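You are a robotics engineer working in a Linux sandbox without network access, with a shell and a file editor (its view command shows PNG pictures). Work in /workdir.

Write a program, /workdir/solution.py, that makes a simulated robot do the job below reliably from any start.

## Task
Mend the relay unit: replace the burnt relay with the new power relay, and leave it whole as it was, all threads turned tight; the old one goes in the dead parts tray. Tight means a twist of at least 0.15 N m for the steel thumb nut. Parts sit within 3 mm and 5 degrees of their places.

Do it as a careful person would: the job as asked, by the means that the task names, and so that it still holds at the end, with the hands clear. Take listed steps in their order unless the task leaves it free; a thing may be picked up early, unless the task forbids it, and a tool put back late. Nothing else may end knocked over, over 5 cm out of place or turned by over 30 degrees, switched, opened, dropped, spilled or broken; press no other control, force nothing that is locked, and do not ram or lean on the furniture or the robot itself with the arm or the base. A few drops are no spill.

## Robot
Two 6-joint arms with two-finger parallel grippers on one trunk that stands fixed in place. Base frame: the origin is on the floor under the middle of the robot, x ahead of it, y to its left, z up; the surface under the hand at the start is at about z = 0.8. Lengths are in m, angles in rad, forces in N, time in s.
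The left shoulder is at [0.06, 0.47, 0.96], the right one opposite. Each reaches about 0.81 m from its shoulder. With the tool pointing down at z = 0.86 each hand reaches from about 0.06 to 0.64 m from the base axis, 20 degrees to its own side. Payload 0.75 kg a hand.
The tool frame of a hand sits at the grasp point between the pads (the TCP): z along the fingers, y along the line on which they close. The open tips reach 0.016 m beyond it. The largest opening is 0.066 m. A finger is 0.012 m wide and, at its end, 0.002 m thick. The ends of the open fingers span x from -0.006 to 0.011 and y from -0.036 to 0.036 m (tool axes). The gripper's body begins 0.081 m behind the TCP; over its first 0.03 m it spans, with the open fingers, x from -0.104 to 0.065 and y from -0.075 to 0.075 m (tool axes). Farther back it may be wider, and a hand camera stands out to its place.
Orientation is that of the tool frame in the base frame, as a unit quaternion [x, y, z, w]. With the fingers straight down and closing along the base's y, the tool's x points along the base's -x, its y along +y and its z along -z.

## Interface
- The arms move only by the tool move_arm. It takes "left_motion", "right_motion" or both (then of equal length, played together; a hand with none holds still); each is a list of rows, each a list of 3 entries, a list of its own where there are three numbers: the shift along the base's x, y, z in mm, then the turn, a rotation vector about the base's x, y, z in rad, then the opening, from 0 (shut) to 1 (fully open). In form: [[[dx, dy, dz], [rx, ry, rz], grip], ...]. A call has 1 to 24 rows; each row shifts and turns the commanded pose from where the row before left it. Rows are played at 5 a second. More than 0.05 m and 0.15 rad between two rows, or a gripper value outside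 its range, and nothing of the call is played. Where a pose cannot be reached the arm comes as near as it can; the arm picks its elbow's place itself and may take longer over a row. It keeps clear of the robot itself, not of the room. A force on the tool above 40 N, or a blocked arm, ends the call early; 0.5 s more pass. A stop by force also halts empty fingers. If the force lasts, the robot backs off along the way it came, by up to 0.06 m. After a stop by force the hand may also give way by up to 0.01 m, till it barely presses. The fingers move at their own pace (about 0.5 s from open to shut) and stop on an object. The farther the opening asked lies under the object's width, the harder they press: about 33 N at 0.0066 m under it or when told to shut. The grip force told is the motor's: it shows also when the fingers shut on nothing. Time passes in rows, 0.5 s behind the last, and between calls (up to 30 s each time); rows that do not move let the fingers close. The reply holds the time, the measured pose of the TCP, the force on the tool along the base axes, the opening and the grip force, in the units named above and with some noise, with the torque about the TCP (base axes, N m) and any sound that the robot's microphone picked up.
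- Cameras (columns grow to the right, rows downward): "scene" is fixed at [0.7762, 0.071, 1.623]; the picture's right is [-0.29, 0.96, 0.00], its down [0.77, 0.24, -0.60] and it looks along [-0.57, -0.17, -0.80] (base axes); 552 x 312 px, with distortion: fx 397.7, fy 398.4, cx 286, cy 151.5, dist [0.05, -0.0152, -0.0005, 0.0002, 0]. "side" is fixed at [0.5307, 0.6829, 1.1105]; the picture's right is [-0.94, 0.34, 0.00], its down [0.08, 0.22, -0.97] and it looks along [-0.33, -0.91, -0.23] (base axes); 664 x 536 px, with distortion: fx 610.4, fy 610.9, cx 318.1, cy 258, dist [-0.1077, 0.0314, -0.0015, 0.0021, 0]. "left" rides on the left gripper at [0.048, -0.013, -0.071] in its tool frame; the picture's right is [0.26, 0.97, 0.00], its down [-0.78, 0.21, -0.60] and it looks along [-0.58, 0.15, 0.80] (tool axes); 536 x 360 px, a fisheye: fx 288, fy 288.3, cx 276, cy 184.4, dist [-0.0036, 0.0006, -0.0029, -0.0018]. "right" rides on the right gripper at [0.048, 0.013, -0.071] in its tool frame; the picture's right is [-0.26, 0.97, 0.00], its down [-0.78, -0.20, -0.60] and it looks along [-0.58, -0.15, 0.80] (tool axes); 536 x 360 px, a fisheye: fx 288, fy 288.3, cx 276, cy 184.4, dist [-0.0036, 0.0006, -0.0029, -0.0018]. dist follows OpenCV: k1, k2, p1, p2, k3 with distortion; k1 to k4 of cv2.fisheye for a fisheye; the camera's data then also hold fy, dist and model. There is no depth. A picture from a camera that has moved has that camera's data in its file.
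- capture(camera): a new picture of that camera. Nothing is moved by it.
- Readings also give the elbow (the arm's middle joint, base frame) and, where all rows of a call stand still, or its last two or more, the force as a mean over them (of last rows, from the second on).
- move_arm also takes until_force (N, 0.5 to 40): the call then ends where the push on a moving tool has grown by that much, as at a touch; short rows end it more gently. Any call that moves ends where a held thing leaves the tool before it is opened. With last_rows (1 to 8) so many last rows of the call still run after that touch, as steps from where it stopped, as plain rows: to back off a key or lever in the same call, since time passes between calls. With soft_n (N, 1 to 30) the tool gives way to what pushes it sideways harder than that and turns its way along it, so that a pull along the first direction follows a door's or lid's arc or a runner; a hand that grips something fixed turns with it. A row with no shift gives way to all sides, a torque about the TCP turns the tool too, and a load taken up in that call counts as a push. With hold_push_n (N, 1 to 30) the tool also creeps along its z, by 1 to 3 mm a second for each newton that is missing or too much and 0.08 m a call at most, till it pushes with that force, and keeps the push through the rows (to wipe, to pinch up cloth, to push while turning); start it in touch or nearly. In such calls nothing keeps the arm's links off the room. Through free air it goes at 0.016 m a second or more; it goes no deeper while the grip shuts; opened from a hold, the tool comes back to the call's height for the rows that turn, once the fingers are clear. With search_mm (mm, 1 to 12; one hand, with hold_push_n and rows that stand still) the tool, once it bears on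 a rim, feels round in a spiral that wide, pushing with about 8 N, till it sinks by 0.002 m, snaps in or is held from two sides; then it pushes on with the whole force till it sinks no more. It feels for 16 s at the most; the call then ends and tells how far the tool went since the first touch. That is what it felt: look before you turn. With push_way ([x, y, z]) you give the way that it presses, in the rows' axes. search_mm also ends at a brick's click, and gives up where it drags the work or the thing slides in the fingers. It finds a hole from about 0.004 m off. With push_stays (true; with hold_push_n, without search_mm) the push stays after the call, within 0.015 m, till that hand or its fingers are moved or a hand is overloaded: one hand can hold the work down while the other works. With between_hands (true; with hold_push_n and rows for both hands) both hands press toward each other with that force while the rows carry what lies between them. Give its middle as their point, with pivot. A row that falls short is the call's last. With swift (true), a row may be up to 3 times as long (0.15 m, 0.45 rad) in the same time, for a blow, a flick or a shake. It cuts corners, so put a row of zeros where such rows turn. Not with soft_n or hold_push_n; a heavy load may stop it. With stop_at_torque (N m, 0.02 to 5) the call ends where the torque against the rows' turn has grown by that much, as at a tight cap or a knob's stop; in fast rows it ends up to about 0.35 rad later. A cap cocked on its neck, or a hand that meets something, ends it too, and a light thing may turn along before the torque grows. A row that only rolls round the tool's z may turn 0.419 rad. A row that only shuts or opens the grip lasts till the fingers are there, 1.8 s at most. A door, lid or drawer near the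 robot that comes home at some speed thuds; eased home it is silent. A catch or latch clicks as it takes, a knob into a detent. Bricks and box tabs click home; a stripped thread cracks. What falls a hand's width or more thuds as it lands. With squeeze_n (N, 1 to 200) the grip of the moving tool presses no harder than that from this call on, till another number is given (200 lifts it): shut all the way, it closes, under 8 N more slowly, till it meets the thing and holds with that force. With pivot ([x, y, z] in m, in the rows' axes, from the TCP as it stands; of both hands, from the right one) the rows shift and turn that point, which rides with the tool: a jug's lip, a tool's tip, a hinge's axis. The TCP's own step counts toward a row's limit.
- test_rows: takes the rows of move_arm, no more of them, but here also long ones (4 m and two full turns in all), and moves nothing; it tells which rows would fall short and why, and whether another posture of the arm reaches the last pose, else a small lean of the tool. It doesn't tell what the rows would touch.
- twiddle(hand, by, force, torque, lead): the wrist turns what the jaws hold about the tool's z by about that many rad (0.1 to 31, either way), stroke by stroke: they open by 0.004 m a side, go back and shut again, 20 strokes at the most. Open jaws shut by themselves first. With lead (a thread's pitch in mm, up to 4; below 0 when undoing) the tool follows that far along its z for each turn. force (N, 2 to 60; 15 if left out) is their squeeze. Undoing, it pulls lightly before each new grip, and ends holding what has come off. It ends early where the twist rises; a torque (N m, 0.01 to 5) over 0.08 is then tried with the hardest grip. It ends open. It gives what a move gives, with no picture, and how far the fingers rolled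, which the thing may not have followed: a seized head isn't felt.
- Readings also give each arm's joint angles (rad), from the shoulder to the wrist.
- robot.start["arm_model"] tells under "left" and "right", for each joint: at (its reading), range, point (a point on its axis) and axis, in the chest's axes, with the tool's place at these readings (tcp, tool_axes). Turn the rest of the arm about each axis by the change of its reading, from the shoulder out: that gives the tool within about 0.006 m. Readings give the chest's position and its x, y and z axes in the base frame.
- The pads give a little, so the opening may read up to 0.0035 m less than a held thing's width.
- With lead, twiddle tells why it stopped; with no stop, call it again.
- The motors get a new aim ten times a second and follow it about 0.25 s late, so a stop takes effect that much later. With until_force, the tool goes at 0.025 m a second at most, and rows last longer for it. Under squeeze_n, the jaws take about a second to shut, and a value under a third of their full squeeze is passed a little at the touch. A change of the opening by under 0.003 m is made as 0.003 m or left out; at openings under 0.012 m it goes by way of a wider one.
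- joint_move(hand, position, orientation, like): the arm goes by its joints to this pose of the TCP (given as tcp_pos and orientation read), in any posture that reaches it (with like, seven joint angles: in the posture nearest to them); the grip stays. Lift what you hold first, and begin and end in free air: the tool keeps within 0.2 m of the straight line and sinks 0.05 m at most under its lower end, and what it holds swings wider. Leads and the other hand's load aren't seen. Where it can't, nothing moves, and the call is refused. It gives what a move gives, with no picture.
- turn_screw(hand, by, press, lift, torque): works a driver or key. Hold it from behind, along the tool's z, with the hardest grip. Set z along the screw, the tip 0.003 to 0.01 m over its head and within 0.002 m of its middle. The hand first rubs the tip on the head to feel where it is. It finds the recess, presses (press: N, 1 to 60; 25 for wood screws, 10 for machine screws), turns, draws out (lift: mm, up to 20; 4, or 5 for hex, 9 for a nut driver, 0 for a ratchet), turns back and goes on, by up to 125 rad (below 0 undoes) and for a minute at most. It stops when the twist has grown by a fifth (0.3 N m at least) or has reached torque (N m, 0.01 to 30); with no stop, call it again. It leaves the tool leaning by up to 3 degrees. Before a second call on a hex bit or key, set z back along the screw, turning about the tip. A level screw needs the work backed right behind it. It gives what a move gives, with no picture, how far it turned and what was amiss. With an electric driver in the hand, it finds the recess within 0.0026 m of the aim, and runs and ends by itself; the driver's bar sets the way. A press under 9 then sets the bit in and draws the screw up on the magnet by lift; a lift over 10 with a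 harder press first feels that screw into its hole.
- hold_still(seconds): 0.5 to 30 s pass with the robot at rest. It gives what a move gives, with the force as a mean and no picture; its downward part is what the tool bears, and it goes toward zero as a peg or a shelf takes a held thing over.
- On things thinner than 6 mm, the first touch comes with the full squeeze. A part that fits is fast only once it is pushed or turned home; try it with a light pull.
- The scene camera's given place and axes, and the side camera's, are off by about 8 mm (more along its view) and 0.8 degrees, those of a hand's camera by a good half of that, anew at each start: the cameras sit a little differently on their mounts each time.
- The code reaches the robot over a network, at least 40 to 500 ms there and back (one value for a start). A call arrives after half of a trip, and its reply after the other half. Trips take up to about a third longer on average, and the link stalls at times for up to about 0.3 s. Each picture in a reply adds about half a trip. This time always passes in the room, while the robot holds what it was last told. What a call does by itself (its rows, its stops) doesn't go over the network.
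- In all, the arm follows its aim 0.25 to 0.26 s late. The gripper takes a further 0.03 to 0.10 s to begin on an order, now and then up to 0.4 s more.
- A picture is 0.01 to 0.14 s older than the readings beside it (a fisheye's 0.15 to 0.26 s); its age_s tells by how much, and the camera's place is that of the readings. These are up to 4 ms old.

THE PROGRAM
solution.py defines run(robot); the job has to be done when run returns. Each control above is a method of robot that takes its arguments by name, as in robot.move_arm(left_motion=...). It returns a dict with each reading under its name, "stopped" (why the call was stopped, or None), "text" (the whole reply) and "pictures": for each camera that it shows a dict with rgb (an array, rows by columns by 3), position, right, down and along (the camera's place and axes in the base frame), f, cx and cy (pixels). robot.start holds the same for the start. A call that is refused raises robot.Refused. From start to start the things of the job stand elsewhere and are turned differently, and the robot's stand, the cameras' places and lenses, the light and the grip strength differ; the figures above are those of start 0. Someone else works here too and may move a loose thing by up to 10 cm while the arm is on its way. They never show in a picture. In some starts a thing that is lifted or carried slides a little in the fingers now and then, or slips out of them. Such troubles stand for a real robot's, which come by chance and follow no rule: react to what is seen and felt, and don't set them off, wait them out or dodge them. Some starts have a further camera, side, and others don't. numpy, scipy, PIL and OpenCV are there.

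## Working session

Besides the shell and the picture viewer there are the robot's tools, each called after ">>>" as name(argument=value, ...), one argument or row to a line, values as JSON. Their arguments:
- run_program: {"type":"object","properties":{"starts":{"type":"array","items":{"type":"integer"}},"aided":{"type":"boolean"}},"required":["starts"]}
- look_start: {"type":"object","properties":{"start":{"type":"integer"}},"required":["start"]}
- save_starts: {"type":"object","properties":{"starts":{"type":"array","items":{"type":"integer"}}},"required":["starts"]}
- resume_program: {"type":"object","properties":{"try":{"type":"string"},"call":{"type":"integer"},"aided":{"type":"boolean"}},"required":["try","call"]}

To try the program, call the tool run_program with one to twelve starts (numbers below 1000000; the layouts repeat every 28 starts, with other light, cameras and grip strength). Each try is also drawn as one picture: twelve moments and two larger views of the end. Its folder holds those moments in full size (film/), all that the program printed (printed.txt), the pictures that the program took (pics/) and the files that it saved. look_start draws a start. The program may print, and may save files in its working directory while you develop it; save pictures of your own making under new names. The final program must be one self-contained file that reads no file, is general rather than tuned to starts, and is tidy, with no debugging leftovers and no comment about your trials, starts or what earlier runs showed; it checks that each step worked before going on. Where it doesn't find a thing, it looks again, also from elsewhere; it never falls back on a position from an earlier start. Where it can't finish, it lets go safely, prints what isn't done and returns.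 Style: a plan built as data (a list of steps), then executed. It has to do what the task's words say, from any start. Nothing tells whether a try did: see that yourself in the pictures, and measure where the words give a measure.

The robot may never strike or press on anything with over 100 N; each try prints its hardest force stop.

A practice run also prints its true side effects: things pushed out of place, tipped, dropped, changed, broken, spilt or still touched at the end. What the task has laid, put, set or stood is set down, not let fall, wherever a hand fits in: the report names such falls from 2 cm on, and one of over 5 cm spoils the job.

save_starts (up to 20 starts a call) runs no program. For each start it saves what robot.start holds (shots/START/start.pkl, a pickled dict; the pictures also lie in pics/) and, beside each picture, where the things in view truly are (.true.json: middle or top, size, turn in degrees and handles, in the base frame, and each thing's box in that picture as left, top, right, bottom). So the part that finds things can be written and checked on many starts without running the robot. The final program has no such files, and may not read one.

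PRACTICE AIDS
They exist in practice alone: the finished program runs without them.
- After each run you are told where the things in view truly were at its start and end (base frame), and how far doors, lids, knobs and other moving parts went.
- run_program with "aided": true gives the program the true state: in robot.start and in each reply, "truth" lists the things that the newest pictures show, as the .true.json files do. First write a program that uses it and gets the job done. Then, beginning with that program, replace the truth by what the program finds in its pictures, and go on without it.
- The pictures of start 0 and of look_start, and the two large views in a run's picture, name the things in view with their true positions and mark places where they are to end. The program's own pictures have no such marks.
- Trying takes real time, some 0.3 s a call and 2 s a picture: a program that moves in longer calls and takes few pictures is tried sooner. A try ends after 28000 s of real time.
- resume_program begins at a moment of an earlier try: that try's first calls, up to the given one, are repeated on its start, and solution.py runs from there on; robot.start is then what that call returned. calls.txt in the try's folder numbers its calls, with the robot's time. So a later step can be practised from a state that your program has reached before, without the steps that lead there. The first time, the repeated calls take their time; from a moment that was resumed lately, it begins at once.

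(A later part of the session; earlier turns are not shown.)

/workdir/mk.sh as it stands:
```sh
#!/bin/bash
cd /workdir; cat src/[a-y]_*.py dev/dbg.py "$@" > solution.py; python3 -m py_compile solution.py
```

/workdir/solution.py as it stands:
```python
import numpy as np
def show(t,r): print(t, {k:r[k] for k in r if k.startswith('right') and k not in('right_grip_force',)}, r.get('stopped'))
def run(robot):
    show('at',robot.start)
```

```bash
cd /workdir; cat src/e_hand.py
```

```text
# ---------------------------------------------------------------- things

class Thing:
    """Something on the bench. Its clearest outline lies at `level`; other things keep `berth` away from it."""

    pose, fitted, lost = None, False, False

    def __init__(self, name, shape, level, berth):
        self.name, self.shape, self.level, self.berth = name, shape, level, berth

    def standing(self, T):
        return pose(spin(heading(T)), [*T[:2, 3], BENCH])

    def refit(self, shot, guesses):
        """Takes the best pose that the picture bears out; tells whether there is one."""
        tilt = 0.04 if self.lost else 0.007
        guesses = [shift(*way) @ self.standing(T) for T in guesses for way in np.multiply(COMPASS, 0.004)]
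        fit = best_fit(self.shape, [(shot, shot.pose)], guesses, [0.006, 0.006, 0.003, tilt, tilt, 0.05])
        if fit.score > 0.65 and fit.count > 35:
            self.pose = fit.pose
        return self.pose is fit.pose


class Part(Thing):
    """A thing that is carried. It is `fitted` to the unit, or loose; `lost` when its pose has to be found anew.

    The fingers find it `width` wide, or up to `wider` more, and carry it at the height `carry`; `slop` tells
    how far it may shift in them. It waits at its `spot`. A small part is gripped round its `middle`, on one
    of its `faces`, or up to `leeway` beside it, and drops the last `tip` radians by itself when it is tipped up;
    its `colour` shows as a patch whose size lies between its `areas` (square mm).
    """

    fitted, spot, wider = True, None, 0.006

    def standing(self, T):
        return T if self.lost else levelled(T)


class Cover(Part):
    width, carry, slop = 0.0125, 0.99, [0.002, 0.001, 0.002, 0.02, 0.06, 0.02]

    def __init__(self):
        super().__init__("cover", cover_shape(), 0.085, 0.11)


class Nut(Part):
    """A thumb nut; on its stud it is undone by `rise`."""

    width, carry, slop = 0.022, 0.946, [0.003, 0.001, 0.002, 0.01, 0.012, 0.001]
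    middle, faces, leeway, tip, areas = shift(z=0.01), 12, 0.001, 0.2, (180, 800)

    def __init__(self, stud):
        super().__init__("thumb nut", nut_shape(), 0.015, 0.025)
        self.stud, self.rise, self.hand, self.colour = np.array(stud) * MM, 0.0, None, Picture.steel


class Relay(Part):
    width, carry, slop = 0.0227, 0.97, [0.003, 0.001, 0.003, 0.02, 0.06, 0.02]
    middle, faces, leeway, tip, areas = RELAY_MIDDLE, 4, 0.007, 0.0, (300, 2000)

    def __init__(self, burnt):
        super().__init__("burnt relay" if burnt else "new relay", relay_shape(not burnt), 0.045, 0.03)
        if burnt:
            self.colour, self.match, self.slop, self.wider = Picture.brown, match_burnt, None, 0.03
        else:
            self.colour, self.match, self.fitted = Picture.orange, match_new, False


# ---------------------------------------------------------------- hands

PAD = shift(0.004, 0, 0.016)


class Hand(Arm):
    """An arm and its load; `hold` is the load's pose in the tool frame."""

    def __init__(self, link, hand):
        super().__init__(link, hand)
        self.load, self.hold = None, None

    def play(self, steps, **options):
        reply = super().play(steps, **options)
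        surprise = reply["stopped"] and not options
        if surprise:
            self.link.call("hold_still", seconds=1.0)
        if self.load and self.width < 0.6 * self.load.width:
            thing, self.load = self.load, None
            thing.pose, thing.lost = self.carried, True
            self.set_grip(thing.width + 0.014)
            self.slide(UP * 0.03)
            raise Trouble(f"the {thing.name} slipped out of the {self.hand} hand")
        if surprise:
            raise Trouble(f"the {self.hand} arm was stopped: {reply['stopped']}")
        return reply

    @property
    def carried(self):
        return self.tool @ self.hold

    def look(self):
        """A steady picture; the load is measured in it, then masked."""
        self.link.call("hold_still", seconds=0.5)
        shot = self.shoot()
        if self.load and self.load.slop:
            guesses = [shift(*self.tool[2, :3] * -sunk * MM) @ self.hold for sunk in (0, 2.5, 5, 7.5, 10, 12.5)]
            fit = best_fit(self.load.shape, [(shot, self.mount)], guesses, self.load.slop)
            if fit.score > 0.7:
                self.hold = fit.pose
        if self.load:
            shot.hide(apply(self.carried, self.load.shape.points), 5)
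        return shot

    def view(self, point, back, height, roll=0.0, aside=0.0):
        """A pose for looking at a point: so far back and aside from it, at this height."""
        R = spin(self.bearing(point) + roll)
        place = np.r_[point[:2], height] - R @ [back, aside, 0]
        place[0] += max(0.23 - self.distance(shift(*place)), 0)
        return self.leaned(pose(R @ DOWN, place), spare=0.008)

    def within_roll(self, T):
        """This pose, rolled just enough to keep the wrist off its stops."""
        roll = self.roll_at(T)
        return T @ pose(spin(np.clip(roll, -2.95, 2.95) - roll))

    def travel(self, goal, within=0.004, floor=None):
        """Goes to a pose; a longer way leads up, across above the floor, and down."""
        floor = floor or (self.load.carry if self.load else 0.942)
        here = self.tool
        way = gap(here, goal)
        if norm(way[:2]) > 0.015 or norm(way[3:]) > 0.3:
            for T in (here, goal):
                if T[2, 3] < floor - 0.005:
                    self.go(self.leaned(shift(z=floor - T[2, 3]) @ T), 0.008)
        self.go(goal, within)

    def rest(self):
        point = self.shoulder + [0.24, 0.08 * np.sign(self.shoulder[1]), 0.08]
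        if norm(self.tool[:3, 3] - point) > 0.03:
            self.travel(self.view(point, 0, point[2]), 0.02)

    def pinch(self, thing):
        """Shuts the fingers and checks by their width that the thing is between them."""
        opening = self.width
        self.set_grip(0)
        if not -0.003 < self.width - thing.width < thing.wider:
            self.set_grip(opening)
            self.slide(-0.03 * self.tool[:3, 2])
            raise Trouble(f"the {self.hand} fingers missed the {thing.name}")

    def grasp(self, thing):
        self.pinch(thing)
        self.load, self.hold, thing.lost = thing, inv(self.tool) @ thing.pose, False

    def lift(self, height):
        """Lifts the load just taken; one that sticks is set back and let go."""
        start, part = self.tool[2, 3], self.load
        if not self.creep(UP * height, 0.008, 14):
            self.creep(UP * (start - self.tool[2, 3]), 0.005, 5)
            self.release()
            part.lost = True
            raise Trouble(f"the {part.name} sticks")

    def close_in(self, grip, run=0.025, short=0.003):
        """Goes the last part of the way to a grip along the fingers, feeling for obstacles."""
        self.travel(grip @ shift(z=-run), 0.0008)
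        if not self.creep(grip[:3, 3] - self.tool[:3, 3], 0.007, 5):
            self.slide(-0.001 * grip[:3, 2])
            if norm(grip[:3, 3] - self.tool[:3, 3]) > short + 0.001:
                self.slide(-run * grip[:3, 2])
                raise Trouble(f"something is in the way of the {self.hand} fingers")

    def release(self, back=0.03):
        """Lets go, and backs off along the fingers."""
        self.load.pose, self.load = self.carried, None
        self.set_grip(self.width + 0.016)
        self.slide(-back * self.tool[:3, 2])

    def put_down(self, place, floor=None):
        """Lowers the load until it bears on its place, and lets go."""
        self.travel(self.leaned(shift(z=0.022) @ place @ inv(self.hold)), 0.003, floor)
        self.look()
        height = self.carried[2, 3] - place[2, 3]
        if self.creep(-UP * (height - 0.008), 0.006, 5) and self.creep(-UP * 0.02, 0.002, 4.5):
            raise Trouble(f"the {self.load.name} found nothing to stand on")
        if self.carried[2, 3] - place[2, 3] > 0.016:
            raise Trouble(f"something is in the way of the {self.load.name}")
        self.release()
```

```bash
cd /workdir; sed -n 1,420p src/f_job.py
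```

```text
# ---------------------------------------------------------------- the job

SURVEY = [(0.06, 0.19, 0, 0), (0.05, 0.16, 1.2, 0), (0.05, 0.17, -1.2, 0),
          (0.09, 0.2, 0.3, 0.3), (0.02, 0.18, -0.5, -0.25), (0.03, 0.16, 0, 0)]
RELAY_VIEWS = [(0.09, 0), (0.08, 0.9), (0.06, 1.8), (0.08, -0.9), (0.05, -1.8), (0.04, 0.3), (0.08, 2.6), (0.11, 1.3)]
NUT_TURNS = [spin(way) @ rot([tilt, 0, 0]) for tilt, count in ((0, 1), (0.8, 8), (np.pi / 2, 18), (np.pi, 1))
             for way in np.arange(count) * 2 * np.pi / count]
COVER_TILTS = [np.eye(3)] + [rot(np.multiply(axis, tilt)) for axis in COMPASS[1:] for tilt in (0.25, 0.5, 0.75)]
COVER_ROOM = [(-0.045, 0.085), (0.045, 0.085)]
YARD_ROOM = [(0, 0.05), (0.07, 0.08), (0.14, 0.06)]
LOWEST = [-np.inf, -np.inf, BENCH + 0.0045]
ALONG = spin(np.pi) @ DOWN
RELAY_GRIP = pose(ALONG, [-0.0035, 0, 0.046])
LEAD = MM / (2 * np.pi)
THREAD = 0.006
WOUND = 2.75
TIGHT = 0.165


def gripper_hull(opening):
    """Points on the underside of the gripper's body and on its fingers (tool frame), and the room each needs."""
    body = np.mgrid[-104:65:13j, -75:75:11j, -81:-81:1j].reshape(3, -1).T
    camera = np.mgrid[30:68:3j, -8:34:3j, -58:-58:1j].reshape(3, -1).T
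    fingers = [(x, side * (opening / MM / 2 + y), z) for z in np.arange(15, -67, -4.5) for side in (-1, 1)
               for x in np.linspace(0.36 * z - 7, 12 - 0.18 * z, 4) for y in (1.6 - 0.1 * z, 10 - 0.52 * z)]
    points = np.vstack([body, camera, fingers]) * MM
    return points, np.interp(-points[:, 2], [-0.016, 0.06], [0.003, 0.012])


def same_grip(A, B):
    """Whether two poses of the tool put the fingertips in much the same places."""
    return norm((A @ PAD - B @ PAD)[:3, 2:] / [0.3, 0.006]) < 1 and abs(A[:3, 1] @ B[:3, 1]) > 0.95


GRIPPER = gripper_hull(0.042)


class Job:
    """The steps of the job. Each may be called again after a mishap and goes on from there."""

    def __init__(self, robot):
        self.link = Link(robot)
        self.right, self.left = self.hands = [Hand(self.link, hand) for hand in HANDS]
        self.bench = Bench()
        self.unit = Thing("relay unit", cover_shape((0, 0)), 0.085, 0.15)
        self.tray = Thing("dead parts tray", tray_shape(), 0.024, 0.1)
        self.holder = Thing("relay holder", holder_shape(), 0.008, 0.06)
        self.cover, self.nuts = Cover(), [Nut(stud) for stud in STUDS]
        self.relay, self.burnt = Relay(burnt=False), Relay(burnt=True)
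        self.socket, self.regrips, self.failed_grips = None, 0, []
        self.chance = np.random.default_rng(0)

    # ---- keeping track

    def mark(self, part, fitted):
        """Notes that a part has left or joined the unit, which changes the unit's looks."""
        part.fitted = fitted
        if self.cover.fitted:
            self.unit.shape = cover_shape([nut.rise if nut.fitted else None for nut in self.nuts])
            self.unit.level = 0.085
        else:
            odd = "burnt" if self.burnt.fitted else "good" if self.relay.fitted else "empty"
            self.unit.shape = open_shape([odd if i == self.socket else "good" for i in range(3)])
            self.unit.level = 0.029

    def others(self, part):
        """The things that stand about, other than this one."""
        things = [self.unit, self.tray, self.holder, self.cover, *self.nuts, self.relay, self.burnt]
        return [thing for thing in things if thing is not part and thing.pose is not None and not thing.fitted]

    def free_place(self, hand, part, discs, wish, promised=()):
        """A point on the bench with room for a part, clear also of the spots promised to other parts."""
        taken = [(thing.pose[:3, 3], thing.berth) for thing in self.others(part)]
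        taken += [(other.spot[:3, 3], other.berth + 0.03) for other in promised]
        return self.bench.place_for(discs, hand.shoulder, wish, taken)

    def ground(self, points):
        """These points, dropped onto the unit or the bench."""
        over = (np.abs(apply(inv(self.unit.pose), points)[..., :2]) < [0.09, 0.06]).all(-1)
        return points * [1, 1, 0] + np.multiply.outer(BENCH + over * self.unit.level, UP)

    def use(self, hand):
        """Gets the other hand out of the way."""
        (self.left if hand is self.right else self.right).rest()
        return hand

    # ---- finding things

    def mask_alikes(self, picture, thing):
        """Masks what could be taken for the thing."""
        poses = []
        if isinstance(thing, Nut):
            poses = [self.stud(nut, 0.085) if nut.fitted else nut.pose for nut in self.nuts if nut is not thing]
            if not self.relay.fitted:
                picture.hide(apply(self.relay.pose, self.relay.shape.points), 3)
        elif isinstance(thing, Relay) and self.socket is not None:
            poses = [self.socket_pose(index) for index in range(3) if index != self.socket]
            poses += [self.relay.pose] * (thing is self.burnt)
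        for T in poses:
            picture.hide(apply(T, thing.shape.points), 3)
        return picture

    def look_for(self, hand, thing, point, back, height, roll):
        """A picture around a point; a hand with a load looks past it."""
        if hand.load:
            hand.travel(hand.view(point, 0.02, height, roll, 0.1), 0.02)
        else:
            hand.grip = 1.0
            hand.travel(hand.view(point, back, height, roll), 0.02)
        return self.mask_alikes(hand.look(), thing)

    def find_flat(self, hand, thing, span=0.13):
        """Finds the unit or the tray around its last place."""
        near = thing.standing(thing.pose)
        for roll, height in ((0, 1.03), (1.2, 1.0), (-1.2, 1.0), (2.5, 1.0), (0, 1.1)):
            shot = self.look_for(hand, thing, near[:3, 3], 0.09, height, roll)
            if thing.refit(shot, spot_flat(shot, thing.shape, thing.level, near, span)):
                return
        raise Trouble(f"the {thing.name} is not to be seen")

    def find_holder(self):
        """Looks for the holder beside the new relay; if it does not show, that whole place is avoided."""
        near = shift(*self.relay.pose[:2, 3], BENCH)
        for roll in (0, 1.2, -1.2):
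            shot = self.look_for(self.right, self.holder, near[:3, 3], 0.05, 0.99, roll)
            squares = spot_flat(shot, self.holder.shape, self.holder.level, near, 0.11)[:3]
            if self.holder.refit(shot, [T @ pose(spin(turn * np.pi / 2)) for T in squares for turn in range(4)]):
                return
        self.bench.votes[self.bench.distances(near[:3, 3]) < 0.09] = -1

    def look_round(self, hand, part, point, back, height):
        """Pictures of a point from three sides."""
        turn = self.chance.uniform(-0.4, 0.4)
        return [self.look_for(hand, part, point, back, height, turn + roll) for roll in (-1.7, 0, 1.7)]

    def steel_patches(self, nut, shots, last):
        """Where lone patches of a nut's colour lie; first those that are near its last place and show often."""
        places = [place - UP * 0.011 for shot in shots for level in (0.011, 0.096)
                  for place, _, _ in patches_of(shot, nut, np.r_[last[:2], BENCH + level], 0.3)]
        places = [place for place in places if abs(self.ground(place)[2] - place[2]) < 0.01]
        return sorted(places, key=lambda place: norm((place - last)[:2])
                      - 0.1 * sum(norm(place - other) < 0.012 for other in places))[:9]

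    def nut_leads(self, nut):
        """Where a nut may rest, and within what span: on its stud, at a patch of its colour, in the tray."""
        last = self.stud(nut, 0.085)[:3, 3] if nut.fitted else nut.pose[:3, 3]
        if nut.fitted:
            yield last, 0.01
        for count, near in enumerate(np.r_[last[:2], BENCH] + np.multiply(COMPASS, 0.15)):
            if nut.hand.reaches(near):
                for place in self.steel_patches(nut, self.look_round(nut.hand, nut, near, 0.04, 1.03), last):
                    yield place, 0.016
            if count == 0 and norm((self.tray.pose[:3, 3] - last)[:2]) < 0.2:
                yield self.tray.pose[:3, 3], 0.06

    def match_nut(self, nut, shots, near, span):
        """The merit and the pose of the best match for a nut around a place on the cover or the bench."""
        if near[2] > BENCH + 0.04:
            ground, guesses = grid(near, span, 0.002), [self.stud(nut, z * MM) for z in (85, 88, 91, 96)]
        else:
            ground, guesses = np.vstack([grid(near + UP * z * MM, span, 0.002) for z in (0, 5, 10)]), []
            for shot in shots:
                shot.hide(apply(self.unit.pose, COVER_HULL), 2)
        fit = fit_tumbled(shots, nut.shape, NUT_TURNS, ground, 0.002, (4, 3, 2, 2), guesses)
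        middle = (fit.pose @ nut.middle)[:3, 3]
        contrast = 0.45 if self.in_tray(middle) else steel_contrast(shots, apply(fit.pose, nut.shape.points))
        return (fit.score + contrast) * (fit.count > 60 and middle[2] > self.ground(middle)[2]), fit.pose

    def find_nut(self, nut):
        """Finds a nut's pose, on its stud or however it lies; the longer the search, the poorer a match will do."""
        self.find_flat(nut.hand, self.unit)
        searched, matches = [], []
        for near, span in self.nut_leads(nut):
            if nut.hand.reaches(near) and all(norm(near - place) > 0.012 for place in searched):
                shots = self.look_round(nut.hand, nut, near, 0.02, max(near[2] + 0.1, 0.95))
                searched.append(near)
                matches.append(self.match_nut(nut, shots, near, span))
                merit, T = max(matches, key=lambda match: match[0])
                if merit > max(1.27 - 0.025 * len(searched), 1.08):
                    off = gap(self.stud(nut, 0.085), T)
                    nut.pose, nut.rise, nut.lost = T, np.clip(off[2], 0, THREAD), False
                    return self.mark(nut, norm(off[:2]) < 0.004 and abs(off[2]) < 0.009 and T[2, 2] > 0.95)
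        raise Trouble("the thumb nut is not to be seen")

    def find_cover(self):
        """Finds the loose cover's pose; it may lean on the unit."""
        last = self.cover.pose
        turns = [spin(heading(last) + turn) @ tilt for turn in np.arange(-0.6, 0.61, 0.15) for tilt in COVER_TILTS]
        turns += [spin(heading(last) + side * turn) for turn in np.arange(0.75, 1.6, 0.15) for side in (-1, 1)]
        ground = np.vstack([grid([*last[:2, 3], BENCH + z], 0.112, 0.008) for z in (0, 0.024, 0.048, 0.072, 0.096)])
        for height in (1.08, 1.04, 1.12):
            shots = self.look_round(self.right, self.cover, ground.mean(0), 0.06, height)
            fit = fit_tumbled(shots, self.cover.shape, turns, ground, 0.008, (12, 8, 5, 3, 2, 2))
            if fit.score > 0.62:
                self.cover.pose = fit.pose
                return
        raise Trouble("the cover is not to be seen")

    def relay_leads(self, hand, relay):
        """Places where a relay may be: where it was, then patches of its colour anywhere."""
        near = np.r_[self.unit.pose[:2, 3] + [0.05, -0.2], BENCH + 0.02]
        if relay.pose is not None:
            near = self.ground((relay.pose @ relay.middle)[:3, 3]) + UP * 0.02
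            yield near
        for picture in self.overviews():
            for place, _, _ in patches_of(self.mask_alikes(picture, relay), relay, near, 0.6)[:3]:
                if hand.reaches(place):
                    yield place

    def find_relay(self, hand, relay):
        """Finds a relay's pose, however it lies, from the three views that show most of its colour."""
        for near in self.relay_leads(hand, relay):
            hand, sightings = self.use(hand), []
            for count, (back, roll) in enumerate(RELAY_VIEWS):
                shot = self.look_for(hand, relay, near, back, max(near[2] + 0.12, 0.95), roll)
                for near, blob, area in patches_of(shot, relay, near, 0.04 if sightings else 0.15)[:1]:
                    sightings.append((area, shot, blob))
                views = [view[1:] for view in sorted(sightings, key=lambda view: -view[0])[:3]]
                if count == 2 and not views:
                    break
                if count >= 4 and len(views) == 3 and any(view[0] is shot or count == 4 for view in views):
                    shots, patches = zip(*views)
                    T, merit = relay.match(shots, patches, near)
                    if merit > (0.8 if count < 7 else 0.6):
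                        relay.pose = self.read_label(relay, shots, T) if T[2, 2] > 0.95 else T
                        relay.lost = False
                        off = np.ones(6) if self.socket is None else gap(self.socket_pose(), relay.pose)
                        return self.mark(relay, norm(off[:3]) < 0.006 and T[2, 2] > 0.95)
        raise Trouble(f"the {relay.name} is not to be seen")

    def read_label(self, relay, shots, T):
        """An upright relay's pose, turned so that the label's bold line is on its +y side."""
        guesses = [levelled(T) @ pose(spin(turn)) for turn in (0, np.pi / 2)]
        views = [(shot, shot.pose) for shot in shots]
        T = best_fit(relay.shape, views, guesses, [0.004] * 3 + [0.02, 0.02, 0.1]).pose
        bold = np.nansum([shade(shot, T, -6.5, -2.5) - shade(shot, T, 2.5, 6.5) for shot in shots])
        return T if bold > 0 else T @ pose(spin(np.pi))

    def find(self, hand, thing):
        if isinstance(thing, Nut):
            self.find_nut(thing)
        elif isinstance(thing, Relay):
            self.find_relay(hand, thing)
        elif thing is self.cover:
            self.find_cover()
        else:
            self.find_flat(hand, thing)

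    # ---- working by sight

    def approach(self, hand, thing, goal, rises=(0.065, 0.03)):
        """Brings the hand over goal(), which hangs on the thing's pose, by sight. Returns the last picture."""
        opening, confirmed = hand.grip, False
        for _ in range(4):
            for rise in rises:
                hand.grip, aim, last = opening, goal(), thing.pose
                hand.travel(hand.leaned(shift(z=rise) @ aim), 0.003)
                shot = hand.look()
                if not thing.refit(shot, [last]) and not confirmed:
                    thing.lost = isinstance(thing, Part)
                    (self.set_upright if isinstance(thing, (Nut, Relay)) else self.find)(hand, thing)
                    confirmed = norm(gap(last, thing.pose)[:2]) < 0.004
                    break
                if norm(gap(aim, goal())[:2]) > 0.012:
                    break
            else:
                return shot
        raise Trouble(f"the {thing.name} does not stay in sight")

    def pick(self, hand, part, grip):
        """Takes a standing part; grip() is the tool's pose for that."""
        hand.grip = (part.width + 0.02) / 0.066
        self.approach(hand, part, grip)
        part.lost = True
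        hand.close_in(grip())
        hand.grasp(part)
        hand.lift(0.02)
        hand.look()

    def line_up(self, hand, place):
        """Brings the load to place(), by sight of both it and the unit."""
        hand.go(hand.leaned(place() @ inv(hand.hold), place()[:3, 3]), 0.0007)
        for _ in range(4):
            if not self.unit.refit(hand.look(), [self.unit.pose]):
                raise Trouble("the unit is not where it was")
            way = gap(hand.carried, place())[:3] * [1, 1, 0]
            if norm(way) < 0.0005:
                break
            hand.settle(hand.tool[:3, 3] + way, 0.0004)

    def seat(self, hand, place, clear, entered, force):
        """Lowers the load from a clear height till it has entered its place; where it catches, feels round."""
        def height():
            return hand.carried[2, 3] - place[2, 3]

        for offset in np.multiply(COMPASS, 0.0015):
            hand.settle(hand.tool[:3, 3] + apply(place, offset + UP * clear) - hand.carried[:3, 3], 0.0004)
            hand.creep(-UP * (clear + 0.004), 0.0025, 5)
            if height() > entered:
                hand.feel_in(force)
            if height() < entered:
                return
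            hand.creep(UP * max(clear - height(), 0.002), 0.004, 12)
            hand.look()
        raise Trouble(f"the {hand.load.name} does not go into its place")

    def misfit(self, hand, part, place, play):
        """How far a part's top is seen from where it should be when the part sits at place()."""
        def top():
            return apply(place(), UP * part.level)

        shot = self.approach(hand, self.unit, lambda: hand.view(top(), 0.005, top()[2]), (0.045,))
        guesses = [place() @ shift(z=z * MM) for z in (0, 3, 6, 9)]
        guesses += [place() @ pose(rot(np.multiply(axis, 80 * play)), UP * play) for axis in COMPASS[1:]]
        spread = [play, play, 0.004, 40 * play, 40 * play, 0.01]
        fit = best_fit(part.shape, [(shot, shot.pose)], guesses, spread, (4, 3, 2, 2))
        if fit.score < 0.4:
            part.lost = True
            raise Trouble(f"the {part.name} does not show in its place")
        return apply(fit.pose, UP * part.level) - top()

    # ---- small parts, however they lie

    def crowding(self, part, T):
        """By how much the open gripper, on its way in to this grip on a part, lacks room."""
        points, needs = GRIPPER
        points, needs = apply(T, np.vstack([points, points - UP * 0.025])), np.tile(needs, 2)
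        rooms = [thing.shape.room(apply(inv(thing.pose), points)) for thing in self.others(part)
                 if norm(thing.pose[:3, 3] - T[:3, 3]) < thing.berth + 0.15]
        rooms.append(points[:, 2] - BENCH - 2 * (needs - 0.003))
        return max((needs - np.min(rooms, 0)).max(), 0)

    def best_grip(self, hand, part):
        """The best grip across a tumbled part: near to upright, square to the part, in reach and with room."""
        M, choices = part.pose @ part.middle, []
        tips = M[:3, 3] + [-UP * 0.003, M[:3, 2] * part.leeway, M[:3, 2] * part.leeway * -1.5, UP * part.leeway / 2]
        for face, slant, pitch, rank in product(range(part.faces), np.linspace(-0.3, 0.3, 5),
                                                np.linspace(-0.6, 0.6, 7), range(4)):
            y = M[:3, :3] @ spin(face * 2 * np.pi / part.faces)[:, 1]
            if abs(y[2]) < 0.72:
                level, side = unit(y * [1, 1, 0]), slant - np.arcsin(y[2])
                R = np.c_[np.cross(UP, level), level, -UP] @ rot([side, 0, 0]) @ rot([0, pitch, 0])
                T = pose(R, np.maximum(tips[rank], LOWEST)) @ inv(PAD)
                askew = abs(wrap(np.arccos(R[:, 2] @ M[:3, 2]), np.pi / 2))
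                cost = (300 * self.crowding(part, T) + 100 * max(hand.stretch(T) - 0.585, 0) + 2 * abs(slant)
                        + 0.6 * abs(side) + 0.5 * abs(pitch) + 0.3 * askew + 5 * max(askew - 0.62, 0) + 0.22 * rank
                        + sum(same_grip(T, failed) for failed in self.failed_grips))
                choices.append((cost + self.chance.uniform(0, 0.1), T))
        choices = sorted(choices, key=lambda choice: choice[0])[:30]
        return min(choices, key=lambda choice: choice[0] + 0.05 * hand.roll_at(choice[1]) ** 2)[1]

    def take_tumbled(self, hand, part, grip, *square):
        """Closes on a part's sides, which the pads set square and centre."""
        hand.grip, part.lost = 0.64, True
        depth = apply(part.pose, part.shape.points)[:, 2].max() - (grip @ PAD)[2, 3]
        self.failed_grips.append(grip)
        hand.close_in(hand.within_roll(grip), 0.04, np.clip(depth - 0.005, 0.006, 0.01))
        hand.grasp(part)
        self.failed_grips.clear()
        middle, part.lost = hand.hold @ part.middle, True
        middle[1, 3] = 0
        hand.hold = squared(middle, *[way @ hand.tool[:3, :3] for way in square], np.eye(3)[1]) @ inv(part.middle)
        hand.lift(0.03)

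    def lay_out(self, hand, part, yard):
        """Sets a part down flat on free bench; one that lies gets its foot to the right."""
        if not hand.load:
            self.take_tumbled(hand, part, self.best_grip(hand, part))
        held = squared(hand.hold, np.eye(3)[1], UP)[:3, :3]
        R = max((spin(side * np.pi / 2) @ DOWN @ held for side in (1, -1)), key=lambda R: round(R[1, 2]))
        hand.put_down(part.shape.resting(R, yard))

    def tip_up(self, hand, part, yard):
        """Takes a laid-out part at a slant, turns it a quarter toward upright and sets it down again."""
        M = part.pose @ part.middle
        foot = unit(M[:3, 2] * [-1, -1, 0]) if M[2, 2] > -0.5 else np.array([0, -1, 0])
        R = np.c_[foot, np.cross(foot, UP), -UP] @ rot([0, 0.61, 0])
        tip = np.maximum(M[:3, 3] + R[:, 2] * 0.004, LOWEST)
        self.take_tumbled(hand, part, pose(R, tip) @ inv(PAD), UP)
        R = rot(hand.tool[:3, 1] * (part.tip - np.pi / 2)) @ hand.carried[:3, :3]
        hand.put_down(part.shape.resting(R, yard + [0, 0.14, 0]), floor=0.885)

    def top_grip(self, hand, part):
        if isinstance(part, Relay):
            return hand.within_roll(part.pose @ RELAY_GRIP)
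        point = part.pose[:3, 3]
        part.pose = pose(spin(hand.bearing(point)), point)
        return hand.leaned(part.pose @ self.nut_grip(part), point + UP * 0.0095)

    def set_upright(self, hand, part):
        """Brings a loose relay or nut onto its foot, with room to be taken from above."""
        for _ in range(9):
            if part.lost and not hand.load:
                self.find(hand, part)
            if part.fitted:
                return
            M = part.pose @ part.middle
            if not hand.load and M[2, 2] > 0.95 and self.crowding(part, self.top_grip(hand, part)) < 0.004:
                return
            yard = self.free_place(hand, part, YARD_ROOM, hand.shoulder + [0.34, 0, 0])
            if not hand.load and max(M[1, 2], -M[2, 2]) > 0.9 and norm(M[:2, 3] - yard[:2]) < 0.04:
                self.tip_up(hand, part, yard)
            else:
                self.lay_out(hand, part, yard)
        raise Trouble(f"the {part.name} does not stay upright")

    def fetch(self, hand, part):
        """Takes a relay or nut from above, unless it turns out to sit in its place on the unit."""
        if part.lost or not hand.load:
            self.set_upright(hand, part)
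            if not part.fitted:
                self.pick(hand, part, lambda: self.top_grip(hand, part))

    # ---- getting to know the bench

    def overviews(self):
        """Pictures of the whole bench: from the fixed cameras, then from the hands held high."""
        for hand in self.hands:
```

```bash
cd /workdir; sed -n '421,$p' src/f_job.py
```

```text
            hand.rest()
        for camera in ("scene", "side"):
            if camera in self.link.robot.start["pictures"]:
                yield self.link.overview(camera)
        for hand in self.hands:
            for side in (0.2, 0.45):
                hand.travel(pose(DOWN, [0.28, side * np.sign(hand.shoulder[1]), 1.1]), 0.02)
                yield hand.look()
            hand.rest()

    def spot_unit(self):
        for picture in self.overviews():
            fit = spot_cover(picture, self.unit.shape)
            if fit and fit.score > 0.65:
                return pose(spin(heading(fit.pose)), [*fit.pose[:2, 3], BENCH])
        raise Trouble("the relay unit is not to be seen")

    def survey(self, hand, anchor):
        """Looks at the unit from several sides and calibrates the hand on it."""
        hand.grip, shots, top = 0.6, [], apply(anchor, [0, 0, 0.085])
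        for back, height, roll, lean in SURVEY:
            R = spin(hand.bearing(top) + roll)
            view = pose(R @ rot([0, lean, 0]) @ DOWN, anchor[:3, 3] + R @ [-back, 0, height])
            view = hand.leaned(view, top, spare=0.008)
            view[2, 3] = max(view[2, 3], 0.958)
            hand.go(hand.leaned(view, spare=0.008), 0.03, 0.04)
            self.link.call("hold_still", seconds=0.5)
            shots.append(hand.shoot(masked=False))
        return learn_arm(hand, shots, self.unit.shape, anchor)

    def calibrate(self):
        """Both hands learn their true places from the unit, which the fixed camera watches meanwhile."""
        before = self.spot_unit()
        by_right = self.survey(self.use(self.right), before)
        by_left = self.survey(self.use(self.left), by_right)
        if norm(gap(before, self.spot_unit()) * [1, 1, 0, 0, 0, 0.1]) > 0.007:
            raise Trouble("the unit has been moved")
        self.left.bias, self.unit.pose = by_right @ inv(by_left), by_right

    def map_bench(self):
        """Finds the bare bench, the tray, the new relay and its holder."""
        self.bench = Bench()
        for hand in self.hands:
            hand.grip = 1.0
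            for side in (0.7, 0.5, 0.27):
                hand.travel(pose(DOWN, [0.3, side * np.sign(hand.shoulder[1]), 1.07]), 0.02)
                self.bench.add(hand.look())
            hand.rest()
        self.tray.pose = shift(0.03, 0.22) @ self.unit.pose
        self.find_flat(self.left, self.tray, 0.22)
        self.find_relay(self.right, self.relay)
        self.find_holder()

    def stand_relay(self):
        self.set_upright(self.use(self.right), self.relay)

    def choose_spots(self):
        """Finds places where the cover and the nuts can wait, and gives each nut to the nearer hand."""
        point = self.free_place(self.right, self.cover, COVER_ROOM, self.right.shoulder + [0.34, -0.35, 0])
        self.cover.spot = pose(spin(-np.pi / 2), point - UP * 0.024)
        for index, nut in enumerate(self.nuts):
            stud = self.unit.pose @ shift(*nut.stud)
            nut.hand = min(self.hands, key=lambda hand: hand.distance(stud))
            wish = stud[:3, 3] + [0.1, 0, 0]
            point = self.free_place(nut.hand, nut, [(0, 0.05)], wish, [self.cover] + self.nuts[:index])
            nut.spot = pose(spin(nut.hand.bearing(point)), point)

    # ---- the nuts

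    def stud(self, nut, height):
        """The pose of a nut whose foot is this high on its stud."""
        point = apply(self.unit.pose, [*nut.stud, height])
        return pose(spin(nut.hand.bearing(point)), point)

    def nut_grip(self, nut):
        """The tool's pose in the nut's frame: leaned as far as the way to the stud asks for."""
        top = self.stud(nut, 0.106)
        return inv(top) @ nut.hand.leaned(top @ pose(DOWN, UP * 0.02), apply(top, UP * 0.0095), spare=0.006)

    def aim_at_nut(self, nut, rise):
        """Where the tool has to be, as it points now, for a nut that is this far undone."""
        return self.stud(nut, 0.0945 + rise)[:3, 3] - nut.hand.tool[:3, 2] * 0.0105

    def ring_nut(self, nut, end):
        """Puts the open fingers round a nut, with the wrist wound up to this angle."""
        hand = nut.hand
        hand.grip = 0.56
        self.approach(hand, self.unit, lambda: self.stud(nut, 0.085) @ self.nut_grip(nut), (0.045, 0.028))
        grip = self.stud(nut, 0.085) @ self.nut_grip(nut)
        hand.go(shift(z=0.024) @ grip, 0.002)
        hand.find_axis(end)
        hand.go(turned(hand.tool, swing_to(hand.tool[:3, 2], grip[:3, 2])), 0.002)
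        hand.settle(self.aim_at_nut(nut, 0.022), 0.001)
        if not hand.creep(self.aim_at_nut(nut, nut.rise) - hand.tool[:3, 3], 0.007, 7):
            raise Trouble("something is in the way of the fingers at the nut")

    def stroke(self, nut, angle, pace=0.4, **options):
        """Winds back, takes the nut, turns it and lets go; tells whether a rising twist ended the turn."""
        hand = nut.hand
        hand.wind(-angle / 2 - 0.1 * np.sign(angle), -angle / 2)
        self.unit.refit(hand.look(), [self.unit.pose])
        hand.settle(self.aim_at_nut(nut, nut.rise), 0.001)
        hand.pinch(nut)
        before, axis = hand.joints()[5], hand.axis
        reply = hand.play(hand.rolls(angle, -angle * LEAD, pace), **options)
        nut.rise = np.clip(nut.rise - (hand.joints()[5] - before) * LEAD, 0, THREAD)
        self.mark(nut, True)
        hand.set_grip(0.037)
        if reply["stopped"]:
            hand.play([np.r_[0, 0, 0, swing_to(hand.axis, axis)], np.zeros(6)])
        return bool(reply["stopped"])

    def lift_off(self, nut):
        """Tries a light pull on a nut; tells whether it has come off its stud."""
        hand = nut.hand
        hand.wind(0)
        hand.settle(self.aim_at_nut(nut, nut.rise), 0.0007)
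        nut.pose = self.stud(nut, 0.085 + nut.rise)
        hand.grasp(nut)
        if hand.creep(UP * 0.013, 0.002, 8):
            return True
        hand.load = None
        hand.set_grip(0.037)
        return False

    def unscrew(self, nut):
        self.ring_nut(nut, WOUND)
        for _ in range(16):
            if nut.rise > THREAD - 0.0006 and self.lift_off(nut):
                return self.mark(nut, False)
            self.stroke(nut, -2 * WOUND)
        raise Trouble("the nut does not come off")

    def fetch_nut(self, nut):
        self.fetch(self.use(nut.hand), nut)
        if nut.fitted:
            self.unscrew(nut)

    def take_nut_off(self, index):
        nut = self.nuts[index]
        self.fetch_nut(nut)
        nut.hand.put_down(nut.spot)

    def put_nut_on(self, index):
        nut = self.nuts[index]
        self.fetch_nut(nut)
        self.approach(nut.hand, self.unit, lambda: self.stud(nut, 0.098) @ inv(nut.hand.hold), (0.028,))
        self.line_up(nut.hand, lambda: self.stud(nut, 0.102))
        self.seat(nut.hand, self.stud(nut, 0.091), 0.01, 0.002, 6)
        nut.hand.release(0.02)
        nut.rise = THREAD
        self.mark(nut, True)

    def screw_down(self, nut):
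        """Long strokes would roll the fingers off a tight nut, so the last ones are short and slow."""
        met, stiff = 0, False
        for _ in range(32):
            if nut.rise > 0.0002 and not stiff:
                stiff = self.stroke(nut, min(2 * WOUND, nut.rise / LEAD - 0.6), stop_at_torque=0.1)
            else:
                stiff = self.stroke(nut, 0.5, 0.05, stop_at_torque=TIGHT)
                met += stiff
            if met == 3:
                self.stroke(nut, 0.45, 0.05)
                self.stroke(nut, 0.45, 0.05)
                return
        raise Trouble("the nut does not get tight")

    def tighten_nut(self, index):
        """Turns a nut down till it is tight; one that has given trouble is put on afresh, unless it is down."""
        nut = self.nuts[index]
        hand = self.use(nut.hand)
        if nut.lost and not hand.load:
            self.find_nut(nut)
            if nut.rise > 0.002 or not nut.fitted:
                self.put_nut_on(index)
        elif not nut.fitted:
            self.put_nut_on(index)
        nut.lost = True
        self.ring_nut(nut, -WOUND)
        self.screw_down(nut)
        hand.slide(UP * 0.03)
        if self.misfit(hand, nut, lambda: self.stud(nut, 0.085), 0.0003)[2] > 0.002:
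            raise Trouble("the nut is not down on the cover")
        nut.lost = False

    # ---- the cover

    def cover_grip(self):
        """The tool's pose in the cover's frame: on the handle, leaned to reach high over the unit."""
        high = self.unit.pose @ shift(z=0.092)
        T = high @ pose(ALONG, UP * 0.1035)
        return inv(high) @ self.right.leaned(T, apply(T, [0.009, 0, 0.016]), T[:3, 1])

    def pick_cover(self):
        """Takes the loose cover from the bench, or from the unit if it has fallen back there."""
        hand, grip = self.right, self.cover_grip()
        if self.cover.lost:
            self.find_cover()
        self.pick(hand, self.cover, lambda: hand.within_roll(self.cover.pose @ grip))
        if norm(gap(hand.carried, self.unit.pose)[:2]) < 0.17:
            hand.lift(BENCH + 0.087 - hand.carried[2, 3])

    def take_cover_off(self):
        hand = self.use(self.right)
        if self.cover.fitted:
            hand.grip = 0.5
            self.approach(hand, self.unit, lambda: self.unit.pose @ self.cover_grip())
            hand.close_in(self.unit.pose @ self.cover_grip())
            self.cover.pose = self.unit.pose
            hand.grasp(self.cover)
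            self.mark(self.cover, False)
            hand.lift(0.087)
        elif not hand.load:
            self.pick_cover()
        hand.put_down(self.cover.spot)

    def put_cover_on(self):
        """The held cover hides the unit, so the unit is measured first."""
        hand = self.use(self.right)
        if hand.load or self.cover.lost:
            self.take_cover_off()
        hand.grip = 0.7
        self.approach(hand, self.unit, lambda: self.unit.pose @ self.cover_grip(), (0.065, 0.045))
        self.pick_cover()
        hand.travel(self.unit.pose @ shift(z=0.088) @ inv(hand.hold), 0.002)
        hand.look()
        hand.go(self.unit.pose @ shift(z=0.083) @ inv(hand.hold), 0.0007)
        for height in (0.06, 0.04, 0.021):
            if not hand.creep(apply(self.unit.pose, UP * height) - hand.carried[:3, 3], 0.007, 6):
                raise Trouble("the cover catches on something")
            hand.look()
        hand.go(self.unit.pose @ shift(z=0.02) @ inv(hand.hold), 0.0006)
        self.seat(hand, self.unit.pose, 0.018, 0.004, 6)
        hand.release()
        self.mark(self.cover, True)

    # ---- the swap

    def socket_pose(self, index=None):
        """The pose of a relay that sits in this socket, or else in the burnt one's."""
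        x, y = SOCKETS[self.socket if index is None else index]
        return self.unit.pose @ shift(x * MM, y * MM, 0.032)

    def find_burnt(self):
        """The burnt relay is the one whose top is dark."""
        hand = self.use(self.right)
        hand.grip = 1.0
        for x, y in ((0.03, -0.028), (0.04, -0.045), (0.015, -0.015)):
            shot = self.approach(hand, self.unit, lambda: self.unit.pose @ pose(ALONG, [x, y, 0]), (0.165,))
            shades = [shade(shot, self.socket_pose(index), -7, 7) for index in range(3)]
            if not np.isnan(shades).any() and np.diff(np.sort(shades))[0] > 0.5:
                self.socket = int(np.argmin(shades))
                return self.mark(self.burnt, True)
        raise Trouble("no relay looks burnt")

    def take_seated(self, relay):
        """Grips a relay that sits in the socket."""
        hand, grip = self.right, shift(z=-0.003) @ RELAY_GRIP
        hand.grip = 0.62
        self.approach(hand, self.unit, lambda: self.socket_pose() @ grip)
        relay.pose = self.socket_pose()
        hand.close_in(hand.leaned(relay.pose @ grip))
        hand.grasp(relay)

    def pull_burnt(self):
        """Rocks the relay out under a light pull; a straight pull would lift the unit."""
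        hand = self.use(self.right)
        if self.burnt.lost:
            self.find_relay(hand, self.burnt)
        if not self.burnt.fitted:
            return
        if not hand.load:
            self.take_seated(self.burnt)
        foot, still = UP * -0.035, np.zeros(6)
        for angle in np.repeat([0.05, 0.08, 0.1, 0.1, 0.1, 0.12, 0.12, 0.12], 2) * ([1, -1] * 8):
            for _ in range(4):
                if hand.read("force")[2] > -9:
                    hand.play([np.r_[UP * 0.0016, 0, 0, 0], still])
            if hand.carried[2, 3] > self.burnt.pose[2, 3] + 0.011:
                self.mark(self.burnt, False)
                hand.creep(UP * 0.03, 0.01, 14)
                return
            turn = self.unit.pose[:3, 0] * angle
            rock = np.r_[foot - rot(turn) @ foot, turn] / 2
            hand.play([rock, rock, still, still, -rock, -rock, still])
        hand.release()
        raise Trouble("the burnt relay does not come out")

    def hand_over(self):
        """The hands meet in a V; the left takes the relay by the faces that the right leaves free."""
        give = spin(1.4) @ rot([0, -0.96, 0]) @ -UP
        take = give * [1, -1, 1]
        across = unit(np.cross(give, take))
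        self.left.rest()
        self.left.grip, ahead = 1.0, (self.unit.pose[0, 3] + self.tray.pose[0, 3]) / 2
        self.right.travel(pose(np.c_[across, np.cross(give, across), give], [ahead, -0.014, 1.0]), 0.003)
        self.burnt.pose = self.right.carried
        tip = apply(self.burnt.pose, UP * 0.025) + take * 0.004
        grip = pose(np.c_[np.cross(take, across), -across, take], tip) @ inv(PAD)
        self.left.travel(grip @ shift(z=-0.07), 0.003)
        self.left.go(grip, 0.002, 0.012)
        self.left.grasp(self.burnt)
        self.right.release(0.06)

    def in_tray(self, point):
        return (np.abs(apply(inv(self.tray.pose), point)) < [0.06, 0.045, 0.035]).all()

    def bin_burnt(self):
        """The left hand, which reaches the tray, lays the burnt relay in it."""
        left, right, burnt = self.left, self.right, self.burnt
        if not left.load and not right.load:
            self.find_relay(min(self.hands, key=lambda hand: hand.distance(burnt.pose)), burnt)
            if burnt.fitted:
                self.pull_burnt()
            else:
                hand = self.use(left if left.distance(burnt.pose) < 0.62 else right)
                grip = self.best_grip(hand, burnt)
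                cramped = self.regrips > 1 or self.crowding(burnt, grip) > 0.002
                if cramped and self.in_tray((burnt.pose @ burnt.middle)[:3, 3]):
                    return
                self.regrips += 1
                self.take_tumbled(hand, burnt, grip)
        if not left.load:
            self.hand_over()
        elif right.load:
            right.release(0.06)
        self.use(left)
        self.find_flat(left, self.tray)
        centre = np.r_[self.tray.pose[:2, 3], BENCH]
        R = squared(left.view(centre, 0, BENCH) @ left.hold, UP)[:3, :3]
        left.put_down(burnt.shape.resting(R, centre + UP * 0.005))
        shot = self.look_for(left, self.tray, centre, 0.05, 0.97, 0)
        floor = shot.colours(shot.pixels(grid(centre + UP * 0.005, 0.04, 0.002))).mean(1)
        if np.mean(floor < 0.5 * np.percentile(floor, 75)) < 0.08:
            raise Trouble("the burnt relay does not show in the tray")

    def plug_relay(self):
        """Sets the new relay's pins in the socket, pushes it home, tries it with a light pull and looks at it."""
        hand, relay = self.use(self.right), self.relay
        self.fetch(hand, relay)
        if not relay.fitted:
            self.approach(hand, self.unit, lambda: self.socket_pose() @ inv(hand.hold), (0.074, 0.04))
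            self.line_up(hand, lambda: self.socket_pose() @ shift(z=0.013))
            self.seat(hand, self.socket_pose(), 0.012, 0.0065, 9)
            self.mark(relay, True)
        if not hand.load:
            self.take_seated(relay)
        hand.press(33, -9)
        hand.release(0.04)
        off = self.misfit(hand, relay, self.socket_pose, 0.001)
        if max(norm(off[:2]), off[2]) > 0.002:
            relay.lost = off[2] > 0.002
            raise Trouble("the new relay is not home")

    # ---- the end

    def stand_clear(self):
        for hand in self.hands:
            hand.rest()

    def loosen(self):
        """Opens fingers that a mishap has left shut on something they do not carry."""
        for hand in self.hands:
            if not hand.load and hand.grip == 0:
                hand.set_grip(hand.width + 0.014)

    def let_go(self):
        """Sets down whatever is held, on free bench, and takes the hands away."""
        for hand in self.hands:
            try:
                self.loosen()
                if hand.load:
                    part = hand.load
                    room = COVER_ROOM if part is self.cover else [(0, 0.05)]
                    point = self.free_place(hand, part, room, hand.tool[:3, 3])
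                    hand.put_down(part.shape.resting(hand.carried[:3, :3], point))
                hand.rest()
            except (Trouble, self.link.robot.Refused) as trouble:
                print(f"The {hand.hand} hand could not clear away: {trouble}")


PLAN = [
    ("find the unit and calibrate the hands", Job.calibrate),
    ("map the bench", Job.map_bench),
    ("stand the new relay up", Job.stand_relay),
    ("choose places for the parts", Job.choose_spots),
    ("take off the left nut", Job.take_nut_off, 0),
    ("take off the right nut", Job.take_nut_off, 1),
    ("take off the cover", Job.take_cover_off),
    ("find the burnt relay", Job.find_burnt),
    ("pull out the burnt relay", Job.pull_burnt),
    ("lay the burnt relay in the tray", Job.bin_burnt),
    ("plug in the new relay", Job.plug_relay),
    ("put the cover on", Job.put_cover_on),
    ("put the right nut on", Job.put_nut_on, 1),
    ("tighten the right nut", Job.tighten_nut, 1),
    ("put the left nut on", Job.put_nut_on, 0),
    ("tighten the left nut", Job.tighten_nut, 0),
    ("take the hands away", Job.stand_clear),
]
TRIES = 6


def attempt(job, title, step, *arguments):
    for _ in range(TRIES):
        try:
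            job.loosen()
            step(job, *arguments)
            return True
        except (Trouble, job.link.robot.Refused) as trouble:
            print(f"Could not {title}: {trouble}.")
    return False


def run(robot):
    job = Job(robot)
    for index, entry in enumerate(PLAN):
        if not attempt(job, *entry):
            job.let_go()
            print("Not done:", "; ".join(entry[0] for entry in PLAN[index:]))
            return
    print("The relay unit is mended.")
```

```bash
cd /workdir; : > dev/x.py; ./mk.sh dev/wrap.py dev/x.py; wc -l solution.py
```

```text
2291 solution.py
```

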